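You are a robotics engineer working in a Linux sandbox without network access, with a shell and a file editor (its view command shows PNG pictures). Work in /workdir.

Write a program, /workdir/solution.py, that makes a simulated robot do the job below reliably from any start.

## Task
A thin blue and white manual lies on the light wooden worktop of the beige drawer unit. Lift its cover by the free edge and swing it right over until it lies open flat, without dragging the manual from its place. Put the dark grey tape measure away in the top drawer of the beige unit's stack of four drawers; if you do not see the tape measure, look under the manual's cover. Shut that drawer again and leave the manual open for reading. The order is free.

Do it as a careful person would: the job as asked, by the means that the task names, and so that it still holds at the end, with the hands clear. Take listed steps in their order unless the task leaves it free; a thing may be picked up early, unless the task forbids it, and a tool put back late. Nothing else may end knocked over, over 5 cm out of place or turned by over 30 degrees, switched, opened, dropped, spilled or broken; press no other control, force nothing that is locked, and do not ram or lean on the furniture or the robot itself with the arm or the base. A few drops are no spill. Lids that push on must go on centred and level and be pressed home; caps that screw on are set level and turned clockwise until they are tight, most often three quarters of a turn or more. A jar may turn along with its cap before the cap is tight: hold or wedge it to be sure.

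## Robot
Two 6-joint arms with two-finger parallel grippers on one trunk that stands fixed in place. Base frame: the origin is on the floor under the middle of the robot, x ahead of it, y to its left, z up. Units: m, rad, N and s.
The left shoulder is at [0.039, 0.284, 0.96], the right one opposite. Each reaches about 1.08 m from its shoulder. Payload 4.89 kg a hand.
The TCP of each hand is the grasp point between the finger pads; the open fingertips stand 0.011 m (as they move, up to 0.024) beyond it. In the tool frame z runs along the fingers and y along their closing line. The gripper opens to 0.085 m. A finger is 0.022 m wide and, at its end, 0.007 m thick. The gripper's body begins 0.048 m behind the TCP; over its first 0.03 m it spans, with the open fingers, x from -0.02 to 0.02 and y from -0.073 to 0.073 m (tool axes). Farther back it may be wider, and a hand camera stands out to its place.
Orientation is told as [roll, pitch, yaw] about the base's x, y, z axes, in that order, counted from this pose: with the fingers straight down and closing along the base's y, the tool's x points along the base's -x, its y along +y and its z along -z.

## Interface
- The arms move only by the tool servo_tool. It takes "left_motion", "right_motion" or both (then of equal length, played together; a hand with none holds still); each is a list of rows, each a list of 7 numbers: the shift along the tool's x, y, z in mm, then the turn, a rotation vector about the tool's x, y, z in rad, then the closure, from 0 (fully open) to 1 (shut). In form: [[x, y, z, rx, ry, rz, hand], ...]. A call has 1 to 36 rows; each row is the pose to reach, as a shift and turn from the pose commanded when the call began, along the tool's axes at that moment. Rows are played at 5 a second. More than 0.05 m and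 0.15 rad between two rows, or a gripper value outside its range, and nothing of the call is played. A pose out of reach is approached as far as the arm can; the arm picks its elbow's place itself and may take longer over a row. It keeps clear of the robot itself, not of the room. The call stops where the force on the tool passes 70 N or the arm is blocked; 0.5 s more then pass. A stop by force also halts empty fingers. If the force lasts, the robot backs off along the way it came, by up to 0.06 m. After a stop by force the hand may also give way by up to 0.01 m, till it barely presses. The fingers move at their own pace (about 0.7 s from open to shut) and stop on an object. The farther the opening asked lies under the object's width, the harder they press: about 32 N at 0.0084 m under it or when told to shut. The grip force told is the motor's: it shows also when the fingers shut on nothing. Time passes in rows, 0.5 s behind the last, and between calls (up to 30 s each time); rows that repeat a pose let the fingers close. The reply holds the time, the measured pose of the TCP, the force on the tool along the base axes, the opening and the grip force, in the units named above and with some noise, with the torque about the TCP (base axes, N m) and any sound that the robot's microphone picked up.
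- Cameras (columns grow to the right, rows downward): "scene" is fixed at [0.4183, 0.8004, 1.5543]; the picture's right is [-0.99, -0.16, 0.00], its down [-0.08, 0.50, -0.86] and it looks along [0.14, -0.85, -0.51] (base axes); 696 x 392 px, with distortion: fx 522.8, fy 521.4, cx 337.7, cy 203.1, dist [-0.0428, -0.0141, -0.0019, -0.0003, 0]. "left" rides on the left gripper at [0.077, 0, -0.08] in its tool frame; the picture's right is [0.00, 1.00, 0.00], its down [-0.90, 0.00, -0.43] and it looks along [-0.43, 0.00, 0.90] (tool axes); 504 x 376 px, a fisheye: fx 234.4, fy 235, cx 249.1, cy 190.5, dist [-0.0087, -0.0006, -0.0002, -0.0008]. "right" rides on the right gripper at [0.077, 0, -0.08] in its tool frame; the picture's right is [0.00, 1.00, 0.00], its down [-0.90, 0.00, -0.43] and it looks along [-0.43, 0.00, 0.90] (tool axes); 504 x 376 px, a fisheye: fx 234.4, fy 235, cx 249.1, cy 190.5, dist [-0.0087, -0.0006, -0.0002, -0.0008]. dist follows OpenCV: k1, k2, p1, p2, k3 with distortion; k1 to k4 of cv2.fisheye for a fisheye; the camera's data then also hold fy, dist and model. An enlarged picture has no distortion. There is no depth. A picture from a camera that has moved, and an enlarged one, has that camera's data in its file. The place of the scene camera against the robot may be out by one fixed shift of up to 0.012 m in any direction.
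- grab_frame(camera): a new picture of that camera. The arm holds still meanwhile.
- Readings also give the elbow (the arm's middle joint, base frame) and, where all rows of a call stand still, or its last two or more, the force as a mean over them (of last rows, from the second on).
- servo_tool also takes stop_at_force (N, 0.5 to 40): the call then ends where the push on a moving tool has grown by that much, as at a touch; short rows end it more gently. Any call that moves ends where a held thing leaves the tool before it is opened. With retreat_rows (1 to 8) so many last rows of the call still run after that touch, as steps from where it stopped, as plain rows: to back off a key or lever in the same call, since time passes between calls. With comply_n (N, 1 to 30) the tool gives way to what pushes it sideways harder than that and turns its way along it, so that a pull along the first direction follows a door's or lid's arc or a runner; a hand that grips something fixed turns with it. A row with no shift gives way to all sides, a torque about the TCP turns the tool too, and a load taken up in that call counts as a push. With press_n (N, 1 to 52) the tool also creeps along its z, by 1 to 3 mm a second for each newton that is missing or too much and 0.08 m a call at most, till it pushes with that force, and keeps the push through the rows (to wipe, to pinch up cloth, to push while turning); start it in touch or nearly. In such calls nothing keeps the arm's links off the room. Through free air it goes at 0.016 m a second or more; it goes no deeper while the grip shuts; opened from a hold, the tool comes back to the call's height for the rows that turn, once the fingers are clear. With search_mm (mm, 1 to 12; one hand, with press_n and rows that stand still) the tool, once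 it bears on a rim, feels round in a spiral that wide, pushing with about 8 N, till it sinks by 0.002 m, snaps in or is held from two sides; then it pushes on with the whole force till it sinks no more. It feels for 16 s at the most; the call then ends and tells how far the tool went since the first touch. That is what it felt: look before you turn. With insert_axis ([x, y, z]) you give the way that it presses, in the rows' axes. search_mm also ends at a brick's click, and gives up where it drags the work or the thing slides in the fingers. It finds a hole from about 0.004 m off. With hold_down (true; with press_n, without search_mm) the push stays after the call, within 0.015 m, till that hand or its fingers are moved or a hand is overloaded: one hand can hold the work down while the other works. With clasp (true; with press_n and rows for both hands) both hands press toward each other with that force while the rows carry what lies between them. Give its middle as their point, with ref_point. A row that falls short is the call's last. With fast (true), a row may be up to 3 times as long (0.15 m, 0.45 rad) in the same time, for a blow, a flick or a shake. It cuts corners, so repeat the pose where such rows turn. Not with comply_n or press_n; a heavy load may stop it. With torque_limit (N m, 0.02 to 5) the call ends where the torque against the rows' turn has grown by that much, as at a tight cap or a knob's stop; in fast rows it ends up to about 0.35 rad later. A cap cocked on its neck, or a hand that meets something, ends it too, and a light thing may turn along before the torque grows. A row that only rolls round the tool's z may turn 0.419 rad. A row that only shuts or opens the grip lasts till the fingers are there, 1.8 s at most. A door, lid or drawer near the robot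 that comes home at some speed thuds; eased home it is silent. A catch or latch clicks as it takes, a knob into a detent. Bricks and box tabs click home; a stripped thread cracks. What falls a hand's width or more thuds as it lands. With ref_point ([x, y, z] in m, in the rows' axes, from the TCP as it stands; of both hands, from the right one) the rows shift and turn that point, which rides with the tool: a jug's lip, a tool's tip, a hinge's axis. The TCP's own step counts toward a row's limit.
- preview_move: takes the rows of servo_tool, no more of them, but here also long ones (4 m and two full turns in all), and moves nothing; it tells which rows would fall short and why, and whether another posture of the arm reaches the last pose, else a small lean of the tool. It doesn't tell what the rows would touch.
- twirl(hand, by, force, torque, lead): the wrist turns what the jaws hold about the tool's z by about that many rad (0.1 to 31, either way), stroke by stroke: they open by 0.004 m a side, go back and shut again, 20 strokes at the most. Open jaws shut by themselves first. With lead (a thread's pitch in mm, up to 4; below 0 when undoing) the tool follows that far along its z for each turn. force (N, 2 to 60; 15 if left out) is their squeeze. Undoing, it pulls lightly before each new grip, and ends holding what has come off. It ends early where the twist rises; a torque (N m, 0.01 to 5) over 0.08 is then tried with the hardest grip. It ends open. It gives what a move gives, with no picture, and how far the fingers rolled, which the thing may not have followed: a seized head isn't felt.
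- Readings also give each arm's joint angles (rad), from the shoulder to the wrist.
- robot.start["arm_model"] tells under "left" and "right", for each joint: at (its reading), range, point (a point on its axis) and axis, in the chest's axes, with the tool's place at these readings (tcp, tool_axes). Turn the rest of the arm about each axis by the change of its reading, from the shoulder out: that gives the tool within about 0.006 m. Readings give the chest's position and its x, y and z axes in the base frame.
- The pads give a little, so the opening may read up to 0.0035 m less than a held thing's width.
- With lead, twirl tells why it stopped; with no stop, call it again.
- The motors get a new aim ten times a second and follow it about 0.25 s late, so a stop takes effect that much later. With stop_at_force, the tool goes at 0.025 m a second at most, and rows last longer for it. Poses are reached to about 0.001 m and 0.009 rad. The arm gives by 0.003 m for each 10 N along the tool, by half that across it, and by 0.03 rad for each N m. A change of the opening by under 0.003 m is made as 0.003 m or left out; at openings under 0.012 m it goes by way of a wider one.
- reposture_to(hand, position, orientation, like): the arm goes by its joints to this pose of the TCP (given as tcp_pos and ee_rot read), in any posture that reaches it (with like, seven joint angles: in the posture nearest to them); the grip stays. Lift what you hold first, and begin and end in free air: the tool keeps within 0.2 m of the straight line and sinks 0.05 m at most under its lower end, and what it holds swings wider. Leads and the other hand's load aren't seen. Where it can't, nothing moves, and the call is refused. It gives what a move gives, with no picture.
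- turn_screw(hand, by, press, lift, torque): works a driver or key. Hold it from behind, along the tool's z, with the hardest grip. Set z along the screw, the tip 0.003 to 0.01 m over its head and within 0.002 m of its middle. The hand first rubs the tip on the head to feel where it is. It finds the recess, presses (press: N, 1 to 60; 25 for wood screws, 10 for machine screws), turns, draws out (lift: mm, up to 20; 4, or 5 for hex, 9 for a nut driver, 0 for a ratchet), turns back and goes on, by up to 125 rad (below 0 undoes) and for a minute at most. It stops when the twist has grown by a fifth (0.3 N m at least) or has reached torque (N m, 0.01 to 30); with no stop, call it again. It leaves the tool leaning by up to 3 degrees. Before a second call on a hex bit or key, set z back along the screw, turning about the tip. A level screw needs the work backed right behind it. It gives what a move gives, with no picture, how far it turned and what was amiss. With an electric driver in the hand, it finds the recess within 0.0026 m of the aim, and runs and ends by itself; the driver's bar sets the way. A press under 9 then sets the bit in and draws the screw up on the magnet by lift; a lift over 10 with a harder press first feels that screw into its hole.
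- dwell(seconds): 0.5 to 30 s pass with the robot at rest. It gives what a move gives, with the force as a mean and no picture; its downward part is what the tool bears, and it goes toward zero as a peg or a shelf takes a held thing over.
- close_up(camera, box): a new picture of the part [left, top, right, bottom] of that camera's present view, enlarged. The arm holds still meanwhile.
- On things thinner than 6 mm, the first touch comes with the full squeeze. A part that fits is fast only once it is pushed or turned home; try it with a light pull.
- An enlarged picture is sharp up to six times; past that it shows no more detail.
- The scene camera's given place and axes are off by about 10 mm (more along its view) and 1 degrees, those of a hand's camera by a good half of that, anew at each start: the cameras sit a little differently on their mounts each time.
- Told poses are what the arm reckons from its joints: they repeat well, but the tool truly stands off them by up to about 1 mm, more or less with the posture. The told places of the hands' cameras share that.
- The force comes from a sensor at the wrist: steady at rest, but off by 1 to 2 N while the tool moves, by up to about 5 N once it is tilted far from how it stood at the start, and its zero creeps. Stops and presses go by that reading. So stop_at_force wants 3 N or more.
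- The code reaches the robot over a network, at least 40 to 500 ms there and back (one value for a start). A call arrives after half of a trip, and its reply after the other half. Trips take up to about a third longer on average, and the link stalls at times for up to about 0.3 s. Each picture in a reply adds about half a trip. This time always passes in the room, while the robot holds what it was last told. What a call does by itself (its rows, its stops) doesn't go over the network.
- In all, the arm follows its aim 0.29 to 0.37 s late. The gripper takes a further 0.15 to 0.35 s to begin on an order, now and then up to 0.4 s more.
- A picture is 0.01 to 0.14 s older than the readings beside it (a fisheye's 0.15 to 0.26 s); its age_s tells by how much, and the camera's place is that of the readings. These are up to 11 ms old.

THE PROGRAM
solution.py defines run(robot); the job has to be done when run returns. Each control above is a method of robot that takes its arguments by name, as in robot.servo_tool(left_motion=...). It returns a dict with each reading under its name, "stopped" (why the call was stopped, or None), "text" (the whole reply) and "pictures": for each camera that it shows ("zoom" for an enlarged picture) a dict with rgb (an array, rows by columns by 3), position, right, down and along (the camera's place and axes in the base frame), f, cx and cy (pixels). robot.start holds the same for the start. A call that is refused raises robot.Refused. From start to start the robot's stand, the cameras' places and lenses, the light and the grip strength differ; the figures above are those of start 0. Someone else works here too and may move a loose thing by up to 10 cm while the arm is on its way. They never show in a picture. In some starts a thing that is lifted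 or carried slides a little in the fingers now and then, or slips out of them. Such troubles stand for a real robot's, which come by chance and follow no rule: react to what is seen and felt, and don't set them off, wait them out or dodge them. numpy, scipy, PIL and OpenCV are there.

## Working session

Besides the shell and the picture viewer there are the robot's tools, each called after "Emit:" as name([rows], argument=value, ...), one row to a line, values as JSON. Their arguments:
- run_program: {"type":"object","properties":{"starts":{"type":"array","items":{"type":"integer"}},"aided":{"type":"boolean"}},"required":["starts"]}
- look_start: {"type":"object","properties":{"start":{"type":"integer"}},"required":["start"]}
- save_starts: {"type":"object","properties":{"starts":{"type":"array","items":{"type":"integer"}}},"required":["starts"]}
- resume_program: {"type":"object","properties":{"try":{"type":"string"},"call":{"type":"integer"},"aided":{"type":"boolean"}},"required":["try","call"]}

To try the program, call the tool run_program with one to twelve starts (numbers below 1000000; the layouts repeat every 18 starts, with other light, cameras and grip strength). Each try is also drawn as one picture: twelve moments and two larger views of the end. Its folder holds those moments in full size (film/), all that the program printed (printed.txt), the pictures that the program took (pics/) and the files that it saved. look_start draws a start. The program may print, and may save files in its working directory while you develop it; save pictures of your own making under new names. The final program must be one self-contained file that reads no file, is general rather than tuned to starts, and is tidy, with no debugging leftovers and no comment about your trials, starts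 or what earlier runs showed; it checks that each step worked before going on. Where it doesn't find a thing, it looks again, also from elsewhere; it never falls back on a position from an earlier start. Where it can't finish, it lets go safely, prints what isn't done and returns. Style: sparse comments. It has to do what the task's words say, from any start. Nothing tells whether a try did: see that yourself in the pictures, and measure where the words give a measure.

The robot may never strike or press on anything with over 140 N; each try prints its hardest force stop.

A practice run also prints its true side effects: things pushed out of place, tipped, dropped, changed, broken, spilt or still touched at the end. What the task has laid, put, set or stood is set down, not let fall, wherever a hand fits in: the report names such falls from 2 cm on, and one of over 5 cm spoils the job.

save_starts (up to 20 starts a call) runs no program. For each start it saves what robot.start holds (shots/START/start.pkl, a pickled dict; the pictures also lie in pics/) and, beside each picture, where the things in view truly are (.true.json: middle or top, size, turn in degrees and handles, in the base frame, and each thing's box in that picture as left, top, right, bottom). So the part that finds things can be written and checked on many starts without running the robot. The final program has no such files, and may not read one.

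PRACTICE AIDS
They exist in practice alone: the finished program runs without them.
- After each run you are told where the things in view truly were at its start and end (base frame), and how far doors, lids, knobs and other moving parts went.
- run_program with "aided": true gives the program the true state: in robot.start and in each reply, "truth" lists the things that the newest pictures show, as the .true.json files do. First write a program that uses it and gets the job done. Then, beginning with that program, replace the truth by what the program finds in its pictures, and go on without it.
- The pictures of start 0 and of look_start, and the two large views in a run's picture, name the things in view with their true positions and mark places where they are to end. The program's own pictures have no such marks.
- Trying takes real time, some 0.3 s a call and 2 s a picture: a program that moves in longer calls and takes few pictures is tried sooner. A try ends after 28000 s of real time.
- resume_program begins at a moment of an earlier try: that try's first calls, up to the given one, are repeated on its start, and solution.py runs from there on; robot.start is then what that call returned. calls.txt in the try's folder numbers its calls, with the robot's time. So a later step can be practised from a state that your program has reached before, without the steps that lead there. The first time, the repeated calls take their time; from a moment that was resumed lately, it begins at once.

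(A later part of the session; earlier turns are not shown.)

View /workdir/view/m64.png

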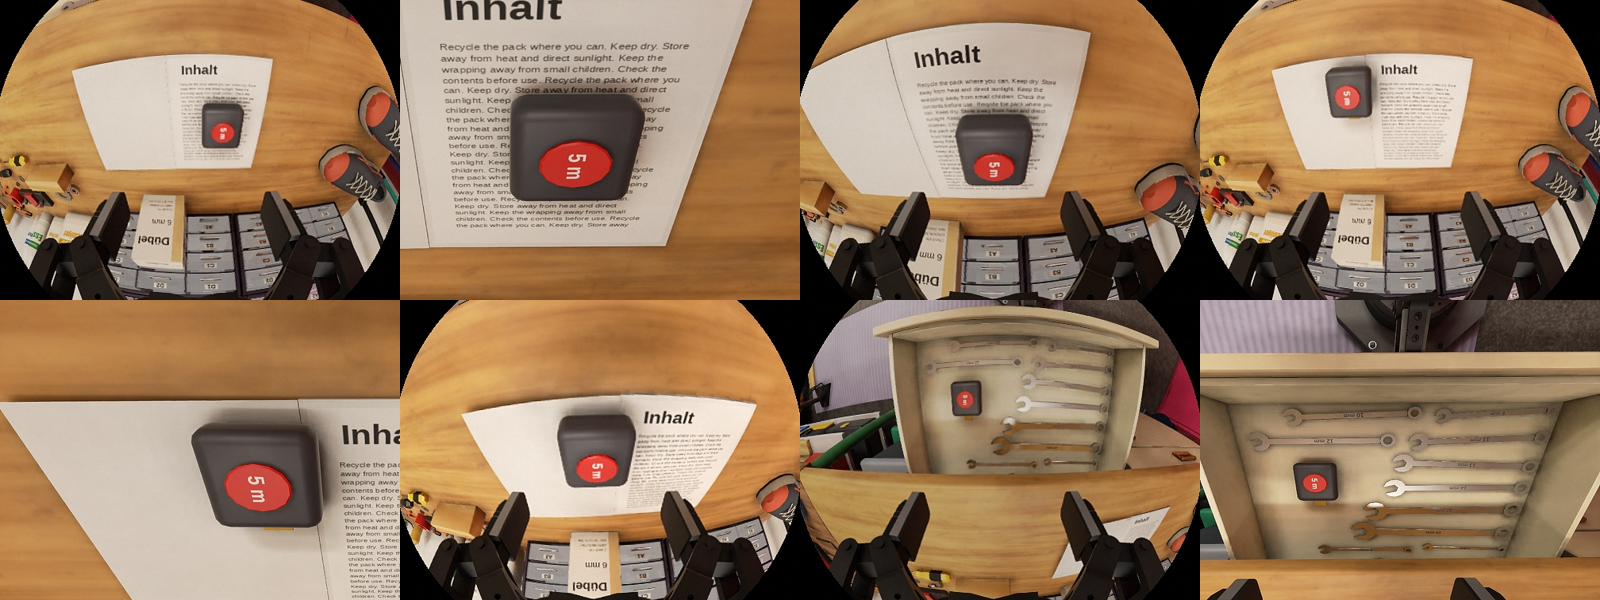

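Emit:
run_program(starts=[1066,2067,3068,40069,50070,60071,700072,800073,900074,123475,234576,345677])

```text
start 1066: the program ran to its end; ended at 181 s after 123 calls; force stops 0; side effects: none; picture: runs/023_start1066/film.png
truly, at the start (base frame, m): manual cover middle [0.93, 0.189, 0.924], turned to 32.7 degrees (shut 0.0, open 178.0); beige unit top drawer middle [0.952, -0.111, 0.742], slid to 0.0 (shut 0.0, open 0.4); tape measure middle [0.938, 0.205, 0.899], turned 0.0 degrees
truly, at the end (base frame, m): manual cover middle [0.93, 0.053, 0.888], turned to 178.0 degrees (shut 0.0, open 178.0); beige unit top drawer middle [0.952, -0.111, 0.742], slid to -0.0 (shut 0.0, open 0.4); tape measure middle [0.911, -0.218, 0.728], turned 0.0 degrees; spanner middle [0.875, -0.005, 0.716], turned -92.0 degrees; spanner middle [0.919, -0.01, 0.716], turned -90.0 degrees; spanner middle [0.966, -0.026, 0.716], turned -89.0 degrees; beige unit second drawer middle [0.954, -0.111, 0.606], slid to 0.0 (shut 0.0, open 0.4)
truly, parts that move: manual cover turns from 0 (shut) to 178 (open) degrees: 32.7 at the start, 32.7 to 178 on the way, 178 at the end; beige unit top drawer slides from 0 (shut) to 400 (open) mm: 0 at the start, 0 to 274.9 on the way, -0 at the end; beige unit wide drawer slides from 0 (shut) to 400 (open) mm: 0 at the start, 0 to 0 on the way, 0 at the end; lower left rack third row third drawer slides from 0 (shut) to 122 (open) mm: -0 at the start, -0 to -0 on the way, -0 at the end; lower left rack second row third drawer slides from 0 (shut) to 122 (open) mm: 0 at the start, 0 to 0 on the way, 0 at the end; lower left rack top row third drawer slides from 0 (shut) to 122 (open) mm: -0 at the start, -0 to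 -0 on the way, -0 at the end; lower left rack bottom row third drawer slides from 0 (shut) to 122 (open) mm: 0 at the start, 0 to 0 on the way, 0 at the end; lower right rack third row first drawer slides from 0 (shut) to 122 (open) mm: -0 at the start, -0 to -0 on the way, -0 at the end

start 2067: the program ran to its end; ended at 171 s after 110 calls; force stops 0; side effects: none; picture: runs/023_start2067/film.png
truly, at the start (base frame, m): manual cover middle [0.93, 0.189, 0.924], turned to 32.7 degrees (shut 0.0, open 178.0); beige unit top drawer middle [0.952, -0.111, 0.742], slid to 0.0 (shut 0.0, open 0.4); tape measure middle [0.938, 0.205, 0.899], turned 0.0 degrees
truly, at the end (base frame, m): manual cover middle [0.929, 0.051, 0.888], turned to 178.0 degrees (shut 0.0, open 178.0); beige unit top drawer middle [0.952, -0.111, 0.742], slid to -0.0 (shut 0.0, open 0.4); tape measure middle [0.911, -0.228, 0.728], turned -1.0 degrees; spanner middle [0.875, -0.005, 0.716], turned -92.0 degrees; spanner middle [0.919, -0.01, 0.716], turned -90.0 degrees; spanner middle [0.966, -0.026, 0.716], turned -89.0 degrees; beige unit second drawer middle [0.954, -0.111, 0.606], slid to 0.0 (shut 0.0, open 0.4)
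truly, parts that move: manual cover turns from 0 (shut) to 178 (open) degrees: 32.7 at the start, 32.7 to 178 on the way, 178 at the end; beige unit top drawer slides from 0 (shut) to 400 (open) mm: 0 at the start, 0 to 275.9 on the way, -0 at the end; beige unit wide drawer slides from 0 (shut) to 400 (open) mm: 0 at the start, 0 to 0 on the way, 0 at the end; lower left rack third row third drawer slides from 0 (shut) to 122 (open) mm: -0 at the start, -0 to -0 on the way, -0 at the end; lower left rack second row third drawer slides from 0 (shut) to 122 (open) mm: 0 at the start, 0 to 0 on the way, 0 at the end; lower left rack top row third drawer slides from 0 (shut) to 122 (open) mm: -0 at the start, -0 to -0 on the way, -0 at the end; lower right rack third row first drawer slides from 0 (shut) to 122 (open) mm: -0 at the start, -0 to -0 on the way, -0 at the end; lower left rack bottom row third drawer slides from 0 (shut) to 122 (open) mm: 0 at the start, 0 to 0 on the way, 0 at the end

start 3068: the program ran to its end; ended at 156 s after 110 calls; force stops 0; side effects: none; picture: runs/023_start3068/film.png
truly, at the start (base frame, m): manual cover middle [0.93, 0.139, 0.924], turned to 32.7 degrees (shut 0.0, open 178.0); beige unit top drawer middle [0.952, -0.161, 0.742], slid to 0.0 (shut 0.0, open 0.4)
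truly, at the end (base frame, m): manual cover middle [0.93, 0.003, 0.888], turned to 178.0 degrees (shut 0.0, open 178.0); beige unit top drawer middle [0.952, -0.161, 0.742], slid to -0.0 (shut 0.0, open 0.4); tape measure middle [0.912, -0.266, 0.728], turned 0.0 degrees; spanner middle [0.875, -0.055, 0.716], turned -92.0 degrees; spanner middle [0.919, -0.06, 0.716], turned -90.0 degrees; spanner middle [0.966, -0.076, 0.716], turned -89.0 degrees; beige unit second drawer middle [0.954, -0.161, 0.606], slid to 0.0 (shut 0.0, open 0.4)
truly, parts that move: manual cover turns from 0 (shut) to 178 (open) degrees: 32.7 at the start, 32.6 to 178 on the way, 178 at the end; beige unit top drawer slides from 0 (shut) to 400 (open) mm: 0 at the start, 0 to 276.5 on the way, -0 at the end; beige unit wide drawer slides from 0 (shut) to 400 (open) mm: 0 at the start, 0 to 0 on the way, 0 at the end; lower left rack third row third drawer slides from 0 (shut) to 122 (open) mm: -0 at the start, -0 to -0 on the way, -0 at the end; lower left rack second row third drawer slides from 0 (shut) to 122 (open) mm: 0 at the start, 0 to 0 on the way, 0 at the end; lower left rack top row third drawer slides from 0 (shut) to 122 (open) mm: -0 at the start, -0 to -0 on the way, -0 at the end; lower left rack bottom row third drawer slides from 0 (shut) to 122 (open) mm: 0 at the start, 0 to 0 on the way, 0 at the end; lower right rack third row first drawer slides from 0 (shut) to 122 (open) mm: -0 at the start, -0 to -0 on the way, -0 at the end

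start 40069: the program ran to its end; ended at 198 s after 110 calls; force stops 0; side effects: none; picture: runs/023_start40069/film.png
truly, at the start (base frame, m): manual cover middle [0.93, 0.189, 0.924], turned to 32.7 degrees (shut 0.0, open 178.0); beige unit top drawer middle [0.952, -0.111, 0.742], slid to 0.0 (shut 0.0, open 0.4); tape measure middle [0.938, 0.205, 0.899], turned 0.0 degrees
truly, at the end (base frame, m): manual cover middle [0.93, 0.05, 0.888], turned to 178.0 degrees (shut 0.0, open 178.0); beige unit top drawer middle [0.952, -0.111, 0.742], slid to -0.0 (shut 0.0, open 0.4); tape measure middle [0.912, -0.222, 0.728], turned 0.0 degrees; spanner middle [0.875, -0.005, 0.716], turned -92.0 degrees; spanner middle [0.919, -0.01, 0.716], turned -90.0 degrees; spanner middle [0.966, -0.026, 0.716], turned -89.0 degrees; beige unit second drawer middle [0.954, -0.111, 0.606], slid to 0.0 (shut 0.0, open 0.4)
truly, parts that move: manual cover turns from 0 (shut) to 178 (open) degrees: 32.7 at the start, 32.7 to 178 on the way, 178 at the end; beige unit top drawer slides from 0 (shut) to 400 (open) mm: 0 at the start, 0 to 276.2 on the way, -0 at the end; beige unit wide drawer slides from 0 (shut) to 400 (open) mm: 0 at the start, 0 to 0 on the way, 0 at the end; lower left rack third row third drawer slides from 0 (shut) to 122 (open) mm: -0 at the start, -0 to -0 on the way, -0 at the end; lower left rack second row third drawer slides from 0 (shut) to 122 (open) mm: 0 at the start, 0 to 0 on the way, 0 at the end; lower left rack top row third drawer slides from 0 (shut) to 122 (open) mm: -0 at the start, -0 to -0 on the way, -0 at the end; lower left rack bottom row third drawer slides from 0 (shut) to 122 (open) mm: 0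 at the start, 0 to 0 on the way, 0 at the end; lower right rack third row first drawer slides from 0 (shut) to 122 (open) mm: -0 at the start, -0 to -0 on the way, -0 at the end

start 50070: the program ran to its end; ended at 167 s after 110 calls; force stops 0; side effects: none; picture: runs/023_start50070/film.png
truly, at the start (base frame, m): manual cover middle [0.88, 0.139, 0.924], turned to 32.7 degrees (shut 0.0, open 178.0); beige unit top drawer middle [0.902, -0.161, 0.742], slid to 0.0 (shut 0.0, open 0.4); tape measure middle [0.888, 0.155, 0.899], turned 0.0 degrees
truly, at the end (base frame, m): manual cover middle [0.88, 0.001, 0.888], turned to 178.0 degrees (shut 0.0, open 178.0); beige unit top drawer middle [0.902, -0.161, 0.742], slid to -0.0 (shut 0.0, open 0.4); tape measure middle [0.865, -0.273, 0.728], turned 0.0 degrees; spanner middle [0.825, -0.055, 0.716], turned -92.0 degrees; spanner middle [0.869, -0.06, 0.716], turned -90.0 degrees; spanner middle [0.916, -0.076, 0.716], turned -89.0 degrees; beige unit second drawer middle [0.904, -0.161, 0.606], slid to 0.0 (shut 0.0, open 0.4)
truly, parts that move: manual cover turns from 0 (shut) to 178 (open) degrees: 32.7 at the start, 32.7 to 178 on the way, 178 at the end; beige unit top drawer slides from 0 (shut) to 400 (open) mm: 0 at the start, 0 to 276.7 on the way, -0 at the end; beige unit wide drawer slides from 0 (shut) to 400 (open) mm: 0 at the start, 0 to 0 on the way, 0 at the end; lower left rack third row third drawer slides from 0 (shut) to 122 (open) mm: -0 at the start, -0 to -0 on the way, -0 at the end; lower left rack second row third drawer slides from 0 (shut) to 122 (open) mm: 0 at the start, 0 to 0 on the way, 0 at the end; lower left rack top row third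 drawer slides from 0 (shut) to 122 (open) mm: -0 at the start, -0 to -0 on the way, -0 at the end; lower left rack bottom row third drawer slides from 0 (shut) to 122 (open) mm: 0 at the start, 0 to 0 on the way, 0 at the end; lower right rack third row first drawer slides from 0 (shut) to 122 (open) mm: -0 at the start, -0 to -0 on the way, -0 at the end

start 60071: the program ran to its end; ended at 179 s after 110 calls; force stops 0; side effects: none; picture: runs/023_start60071/film.png
truly, at the start (base frame, m): manual cover middle [0.93, 0.139, 0.924], turned to 32.7 degrees (shut 0.0, open 178.0); beige unit top drawer middle [0.952, -0.161, 0.742], slid to 0.0 (shut 0.0, open 0.4); tape measure middle [0.938, 0.155, 0.899], turned 0.0 degrees
truly, at the end (base frame, m): manual cover middle [0.93, -0.002, 0.888], turned to 178.0 degrees (shut 0.0, open 178.0); beige unit top drawer middle [0.952, -0.161, 0.742], slid to -0.0 (shut 0.0, open 0.4); tape measure middle [0.911, -0.273, 0.728], turned 0.0 degrees; spanner middle [0.832, -0.045, 0.716], turned -88.0 degrees; spanner middle [0.875, -0.055, 0.716], turned -92.0 degrees; spanner middle [0.919, -0.06, 0.716], turned -90.0 degrees; spanner middle [0.966, -0.076, 0.716], turned -89.0 degrees; beige unit second drawer middle [0.954, -0.161, 0.606], slid to 0.0 (shut 0.0, open 0.4)
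truly, parts that move: manual cover turns from 0 (shut) to 178 (open) degrees: 32.7 at the start, 32.7 to 178 on the way, 178 at the end; beige unit top drawer slides from 0 (shut) to 400 (open) mm: 0 at the start, 0 to 275.5 on the way, -0 at the end; beige unit wide drawer slides from 0 (shut) to 400 (open) mm: 0 at the start, 0 to 0 on the way, 0 at the end; lower left rack third row third drawer slides from 0 (shut) to 122 (open) mm: -0 at the start, -0 to -0 on the way, -0 at the end; lower left rack second row third drawer slides from 0 (shut) to 122 (open) mm: 0 at the start, 0 to 0 on the way, 0 at the end; lower left rack top row third drawer slides from 0 (shut) to 122 (open) mm: -0 at the start, -0 to -0 on the way, -0 at the end; lower left rack bottom row third drawer slides from 0 (shut) to 122 (open) mm: 0 at the start, 0 to 0 on the way, 0 at the end; lower right rack third row first drawer slides from 0 (shut) to 122 (open) mm: -0 at the start, -0 to -0 on the way, -0 at the end

start 700072: the program ran to its end; ended at 204 s after 110 calls; force stops 0; side effects: none; picture: runs/023_start700072/film.png
truly, at the start (base frame, m): manual cover middle [0.93, 0.139, 0.924], turned to 32.7 degrees (shut 0.0, open 178.0); beige unit top drawer middle [0.952, -0.161, 0.742], slid to 0.0 (shut 0.0, open 0.4); tape measure middle [0.938, 0.155, 0.899], turned 0.0 degrees
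truly, at the end (base frame, m): manual cover middle [0.93, 0.0, 0.888], turned to 178.0 degrees (shut 0.0, open 178.0); beige unit top drawer middle [0.952, -0.161, 0.742], slid to -0.0 (shut 0.0, open 0.4); tape measure middle [0.912, -0.279, 0.728], turned 0.0 degrees; spanner middle [0.875, -0.055, 0.716], turned -92.0 degrees; spanner middle [0.919, -0.06, 0.716], turned -90.0 degrees; spanner middle [0.966, -0.076, 0.716], turned -89.0 degrees; beige unit second drawer middle [0.954, -0.161, 0.606], slid to 0.0 (shut 0.0, open 0.4)
truly, parts that move: manual cover turns from 0 (shut) to 178 (open) degrees: 32.7 at the start, 32.7 to 178 on the way, 178 at the end; beige unit top drawer slides from 0 (shut) to 400 (open) mm: 0 at the start, 0 to 274.7 on the way, -0 at the end; beige unit wide drawer slides from 0 (shut) to 400 (open) mm: 0 at the start, 0 to 0 on the way, 0 at the end; lower left rack third row third drawer slides from 0 (shut) to 122 (open) mm: -0 at the start, -0 to -0 on the way, -0 at the end; lower left rack second row third drawer slides from 0 (shut) to 122 (open) mm: 0 at the start, 0 to 0 on the way, 0 at the end; lower left rack top row third drawer slides from 0 (shut) to 122 (open) mm: -0 at the start, -0 to -0 on the way, -0 at the end; lower right rack second row first drawer slides from 0 (shut) to 122 (open) mm: -0 at the start, -0 to -0 on the way, -0 at the end; lower right rack third row first drawer slides from 0 (shut) to 122 (open) mm: -0 at the start, -0 to -0 on the way, -0 at the end

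start 800073: the program ran to its end; ended at 171 s after 110 calls; force stops 0; side effects: none; picture: runs/023_start800073/film.png
truly, at the start (base frame, m): manual cover middle [0.88, 0.139, 0.924], turned to 32.7 degrees (shut 0.0, open 178.0); beige unit top drawer middle [0.902, -0.161, 0.742], slid to 0.0 (shut 0.0, open 0.4); tape measure middle [0.888, 0.155, 0.899], turned 0.0 degrees
truly, at the end (base frame, m): manual cover middle [0.881, 0.0, 0.888], turned to 178.0 degrees (shut 0.0, open 178.0); beige unit top drawer middle [0.902, -0.161, 0.742], slid to -0.0 (shut 0.0, open 0.4); tape measure middle [0.863, -0.281, 0.728], turned 0.0 degrees; spanner middle [0.825, -0.055, 0.716], turned -92.0 degrees; spanner middle [0.869, -0.06, 0.716], turned -90.0 degrees; spanner middle [0.916, -0.076, 0.716], turned -89.0 degrees; beige unit second drawer middle [0.904, -0.161, 0.606], slid to 0.0 (shut 0.0, open 0.4)
truly, parts that move: manual cover turns from 0 (shut) to 178 (open) degrees: 32.7 at the start, 32.7 to 178 on the way, 178 at the end; beige unit top drawer slides from 0 (shut) to 400 (open) mm: 0 at the start, 0 to 276.5 on the way, -0 at the end; beige unit wide drawer slides from 0 (shut) to 400 (open) mm: 0 at the start, 0 to 0 on the way, 0 at the end; lower left rack third row third drawer slides from 0 (shut) to 122 (open) mm: -0 at the start, -0 to -0 on the way, -0 at the end; lower left rack second row third drawer slides from 0 (shut) to 122 (open) mm: 0 at the start, 0 to 0 on the way, 0 at the end; lower left rack top row third drawer slides from 0 (shut) to 122 (open) mm: -0 at the start, -0 to -0 on the way, -0 at the end; lower left rack bottom row third drawer slides from 0 (shut) to 122 (open) mm: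 0 at the start, 0 to 0 on the way, 0 at the end; lower right rack third row first drawer slides from 0 (shut) to 122 (open) mm: -0 at the start, -0 to -0 on the way, -0 at the end

start 900074: the program ran to its end; ended at 170 s after 110 calls; force stops 0; side effects: none; picture: runs/023_start900074/film.png
truly, at the start (base frame, m): manual cover middle [0.93, 0.139, 0.924], turned to 32.7 degrees (shut 0.0, open 178.0); beige unit top drawer middle [0.952, -0.161, 0.742], slid to 0.0 (shut 0.0, open 0.4); tape measure middle [0.938, 0.155, 0.899], turned 0.0 degrees
truly, at the end (base frame, m): manual cover middle [0.93, 0.002, 0.888], turned to 178.0 degrees (shut 0.0, open 178.0); beige unit top drawer middle [0.952, -0.161, 0.742], slid to -0.0 (shut 0.0, open 0.4); tape measure middle [0.91, -0.272, 0.728], turned 0.0 degrees; spanner middle [0.833, -0.258, 0.716], turned -90.0 degrees; spanner middle [0.832, -0.045, 0.716], turned -88.0 degrees; spanner middle [0.875, -0.055, 0.716], turned -92.0 degrees; spanner middle [0.919, -0.06, 0.716], turned -90.0 degrees; spanner middle [0.966, -0.076, 0.716], turned -89.0 degrees; beige unit second drawer middle [0.954, -0.161, 0.606], slid to 0.0 (shut 0.0, open 0.4)
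truly, parts that move: manual cover turns from 0 (shut) to 178 (open) degrees: 32.7 at the start, 32.7 to 178 on the way, 178 at the end; beige unit top drawer slides from 0 (shut) to 400 (open) mm: 0 at the start, 0 to 275.6 on the way, -0 at the end; beige unit wide drawer slides from 0 (shut) to 400 (open) mm: 0 at the start, 0 to 0 on the way, 0 at the end; lower left rack third row third drawer slides from 0 (shut) to 122 (open) mm: -0 at the start, -0 to -0 on the way, -0 at the end; lower left rack second row third drawer slides from 0 (shut) to 122 (open) mm: 0 at the start, 0 to 0 on the way, 0 at the end; lower left rack top row third drawer slides from 0 (shut) to 122 (open) mm: -0 at the start, -0 to -0 on the way, -0 at the end; lower left rack bottom row third drawer slides from 0 (shut) to 122 (open) mm: 0 at the start, 0 to 0 on the way, 0 at the end; lower right rack second row first drawer slides from 0 (shut) to 122 (open) mm: -0 at the start, -0 to -0 on the way, -0 at the end

start 123475: the program ran to its end; ended at 166 s after 110 calls; force stops 0; side effects: none; picture: runs/023_start123475/film.png
truly, at the start (base frame, m): manual cover middle [0.93, 0.189, 0.924], turned to 32.7 degrees (shut 0.0, open 178.0); beige unit top drawer middle [0.952, -0.111, 0.742], slid to 0.0 (shut 0.0, open 0.4); tape measure middle [0.938, 0.205, 0.899], turned 0.0 degrees
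truly, at the end (base frame, m): manual cover middle [0.931, 0.052, 0.888], turned to 178.0 degrees (shut 0.0, open 178.0); beige unit top drawer middle [0.952, -0.111, 0.742], slid to -0.0 (shut 0.0, open 0.4); tape measure middle [0.915, -0.215, 0.728], turned 0.0 degrees; spanner middle [0.875, -0.005, 0.716], turned -92.0 degrees; spanner middle [0.919, -0.01, 0.716], turned -90.0 degrees; spanner middle [0.966, -0.026, 0.716], turned -89.0 degrees; beige unit second drawer middle [0.954, -0.111, 0.606], slid to 0.0 (shut 0.0, open 0.4)
truly, parts that move: manual cover turns from 0 (shut) to 178 (open) degrees: 32.7 at the start, 32.7 to 178 on the way, 178 at the end; beige unit top drawer slides from 0 (shut) to 400 (open) mm: 0 at the start, 0 to 275.2 on the way, -0 at the end; beige unit wide drawer slides from 0 (shut) to 400 (open) mm: 0 at the start, 0 to 0 on the way, 0 at the end; lower left rack third row third drawer slides from 0 (shut) to 122 (open) mm: -0 at the start, -0 to -0 on the way, -0 at the end; lower left rack second row third drawer slides from 0 (shut) to 122 (open) mm: 0 at the start, 0 to 0 on the way, 0 at the end; lower left rack top row third drawer slides from 0 (shut) to 122 (open) mm: -0 at the start, -0 to -0 on the way, -0 at the end; lower left rack bottom row third drawer slides from 0 (shut) to 122 (open) mm: 0 at the start, 0 to 0 on the way, 0 at the end; lower right rack third row first drawer slides from 0 (shut) to 122 (open) mm: -0 at the start, -0 to -0 on the way, -0 at the end

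start 234576: the program ran to its end; ended at 180 s after 110 calls; force stops 0; side effects: none; picture: runs/023_start234576/film.png
truly, at the start (base frame, m): manual cover middle [0.88, 0.139, 0.924], turned to 32.7 degrees (shut 0.0, open 178.0); beige unit top drawer middle [0.902, -0.161, 0.742], slid to 0.0 (shut 0.0, open 0.4)
truly, at the end (base frame, m): manual cover middle [0.881, 0.002, 0.888], turned to 178.0 degrees (shut 0.0, open 178.0); beige unit top drawer middle [0.902, -0.161, 0.742], slid to -0.0 (shut 0.0, open 0.4); tape measure middle [0.867, -0.275, 0.728], turned 0.0 degrees; spanner middle [0.782, -0.045, 0.716], turned -88.0 degrees; spanner middle [0.825, -0.055, 0.716], turned -92.0 degrees; spanner middle [0.869, -0.06, 0.716], turned -90.0 degrees; spanner middle [0.916, -0.076, 0.716], turned -89.0 degrees; beige unit second drawer middle [0.904, -0.161, 0.606], slid to 0.0 (shut 0.0, open 0.4)
truly, parts that move: manual cover turns from 0 (shut) to 178 (open) degrees: 32.7 at the start, 32.7 to 178 on the way, 178 at the end; beige unit top drawer slides from 0 (shut) to 400 (open) mm: 0 at the start, 0 to 276.3 on the way, -0 at the end; beige unit wide drawer slides from 0 (shut) to 400 (open) mm: 0 at the start, 0 to 0 on the way, 0 at the end; lower left rack third row third drawer slides from 0 (shut) to 122 (open) mm: -0 at the start, -0 to -0 on the way, -0 at the end; lower left rack second row third drawer slides from 0 (shut) to 122 (open) mm: 0 at the start, 0 to 0 on the way, 0 at the end; lower left rack top row third drawer slides from 0 (shut) to 122 (open) mm: -0 at the start, -0 to -0 on the way, -0 at the end; lower right rack third row first drawer slides from 0 (shut) to 122 (open) mm: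 -0 at the start, -0 to -0 on the way, -0 at the end; lower left rack bottom row third drawer slides from 0 (shut) to 122 (open) mm: 0 at the start, 0 to 0 on the way, 0 at the end

start 345677: the program ran to its end; ended at 188 s after 110 calls; force stops 0; side effects: none; picture: runs/023_start345677/film.png
truly, at the start (base frame, m): manual cover middle [0.93, 0.139, 0.924], turned to 32.7 degrees (shut 0.0, open 178.0); beige unit top drawer middle [0.952, -0.161, 0.742], slid to 0.0 (shut 0.0, open 0.4); tape measure middle [0.938, 0.155, 0.899], turned 0.0 degrees
truly, at the end (base frame, m): manual cover middle [0.93, 0.003, 0.888], turned to 178.0 degrees (shut 0.0, open 178.0); beige unit top drawer middle [0.952, -0.161, 0.742], slid to -0.0 (shut 0.0, open 0.4); tape measure middle [0.911, -0.256, 0.728], turned 0.0 degrees; spanner middle [0.875, -0.055, 0.716], turned -92.0 degrees; spanner middle [0.919, -0.06, 0.716], turned -90.0 degrees; spanner middle [0.966, -0.076, 0.716], turned -89.0 degrees; beige unit second drawer middle [0.954, -0.161, 0.606], slid to 0.0 (shut 0.0, open 0.4)
truly, parts that move: manual cover turns from 0 (shut) to 178 (open) degrees: 32.7 at the start, 32.7 to 178 on the way, 178 at the end; beige unit top drawer slides from 0 (shut) to 400 (open) mm: 0 at the start, 0 to 275 on the way, -0 at the end; beige unit wide drawer slides from 0 (shut) to 400 (open) mm: 0 at the start, 0 to 0 on the way, 0 at the end; lower left rack third row third drawer slides from 0 (shut) to 122 (open) mm: -0 at the start, -0 to -0 on the way, -0 at the end; lower left rack second row third drawer slides from 0 (shut) to 122 (open) mm: 0 at the start, 0 to 0 on the way, 0 at the end; lower left rack top row third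 drawer slides from 0 (shut) to 122 (open) mm: -0 at the start, -0 to -0 on the way, -0 at the end; lower left rack bottom row third drawer slides from 0 (shut) to 122 (open) mm: 0 at the start, 0 to 0 on the way, 0 at the end; lower right rack third row first drawer slides from 0 (shut) to 122 (open) mm: -0 at the start, -0 to -0 on the way, -0 at the end
```

```bash
cd /workdir; for d in runs/023_start*; do echo "$d: $(cat $d/printed.txt | head -3)"; done; cut -c1-200 runs/023_start1066/calls.txt | sed -n 76,105p | tr '\n' ';'; echo; python3 - <<'E'
from PIL import Image
import glob
fs=sorted(f for f in glob.glob('/workdir/runs/023_start1066/pics/*.png'))
print([f.split('/')[-1] for f in fs])
fs=fs[-10:-2]
W=Image.new('RGB',(4*400,2*300))
for i,f in enumerate(fs):
    W.paste(Image.open(f).convert('RGB').resize((400,300)),((i%4)*400,(i//4)*300))
W.save('/workdir/view/m1066.png')
E
md5sum solution.py runs/023_start1066/solution.py
```

```text
runs/023_start1066: 
runs/023_start123475: 
runs/023_start2067: 
runs/023_start234576: 
runs/023_start3068: 
runs/023_start345677: 
runs/023_start40069: 
runs/023_start50070: 
runs/023_start60071: 
runs/023_start700072: 
runs/023_start800073: 
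runs/023_start900074: 
76 101.8 s preview_move;77 105.6 s servo_tool;78 105.7 s grab_frame;79 105.8 s close_up;80 106.0 s preview_move;81 107.6 s servo_tool;82 107.7 s grab_frame;83 112.0 s servo_tool;84 113.9 s servo_tool;85 115.5 s servo_tool;86 116.8 s servo_tool;87 118.9 s servo_tool;88 120.0 s servo_tool;89 120.1 s preview_move;90 121.4 s servo_tool;91 121.5 s grab_frame;92 121.6 s close_up;93 121.8 s preview_move;94 123.2 s servo_tool;95 123.3 s grab_frame;96 126.7 s servo_tool;97 129.1 s servo_tool;98 130.8 s servo_tool;99 137.4 s servo_tool;100 140.4 s servo_tool;101 142.1 s servo_tool;102 144.2 s servo_tool;103 144.3 s preview_move;104 145.6 s servo_tool;105 145.7 s grab_frame;
['000_left.png', '000_right.png', '000_scene.png', '003_left.png', '004_zoom.png', '007_left.png', '008_zoom.png', '012_left.png', '013_zoom.png', '016_left.png', '017_zoom.png', '020_left.png', '034_left.png', '035_zoom.png', '038_left.png', '039_zoom.png', '045_right.png', '047_right.png', '048_zoom.png', '051_right.png', '052_zoom.png', '089_left.png', '090_zoom.png', '094_left.png', '095_zoom.png', '098_left.png', '109_left.png', '110_zoom.png', '113_left.png', '126_left.png', '127_zoom.png', '130_left.png', '131_zoom.png']
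9daaba1062ec4aa8b3edef348061de8e  solution.py
9daaba1062ec4aa8b3edef348061de8e  runs/023_start1066/solution.py
```

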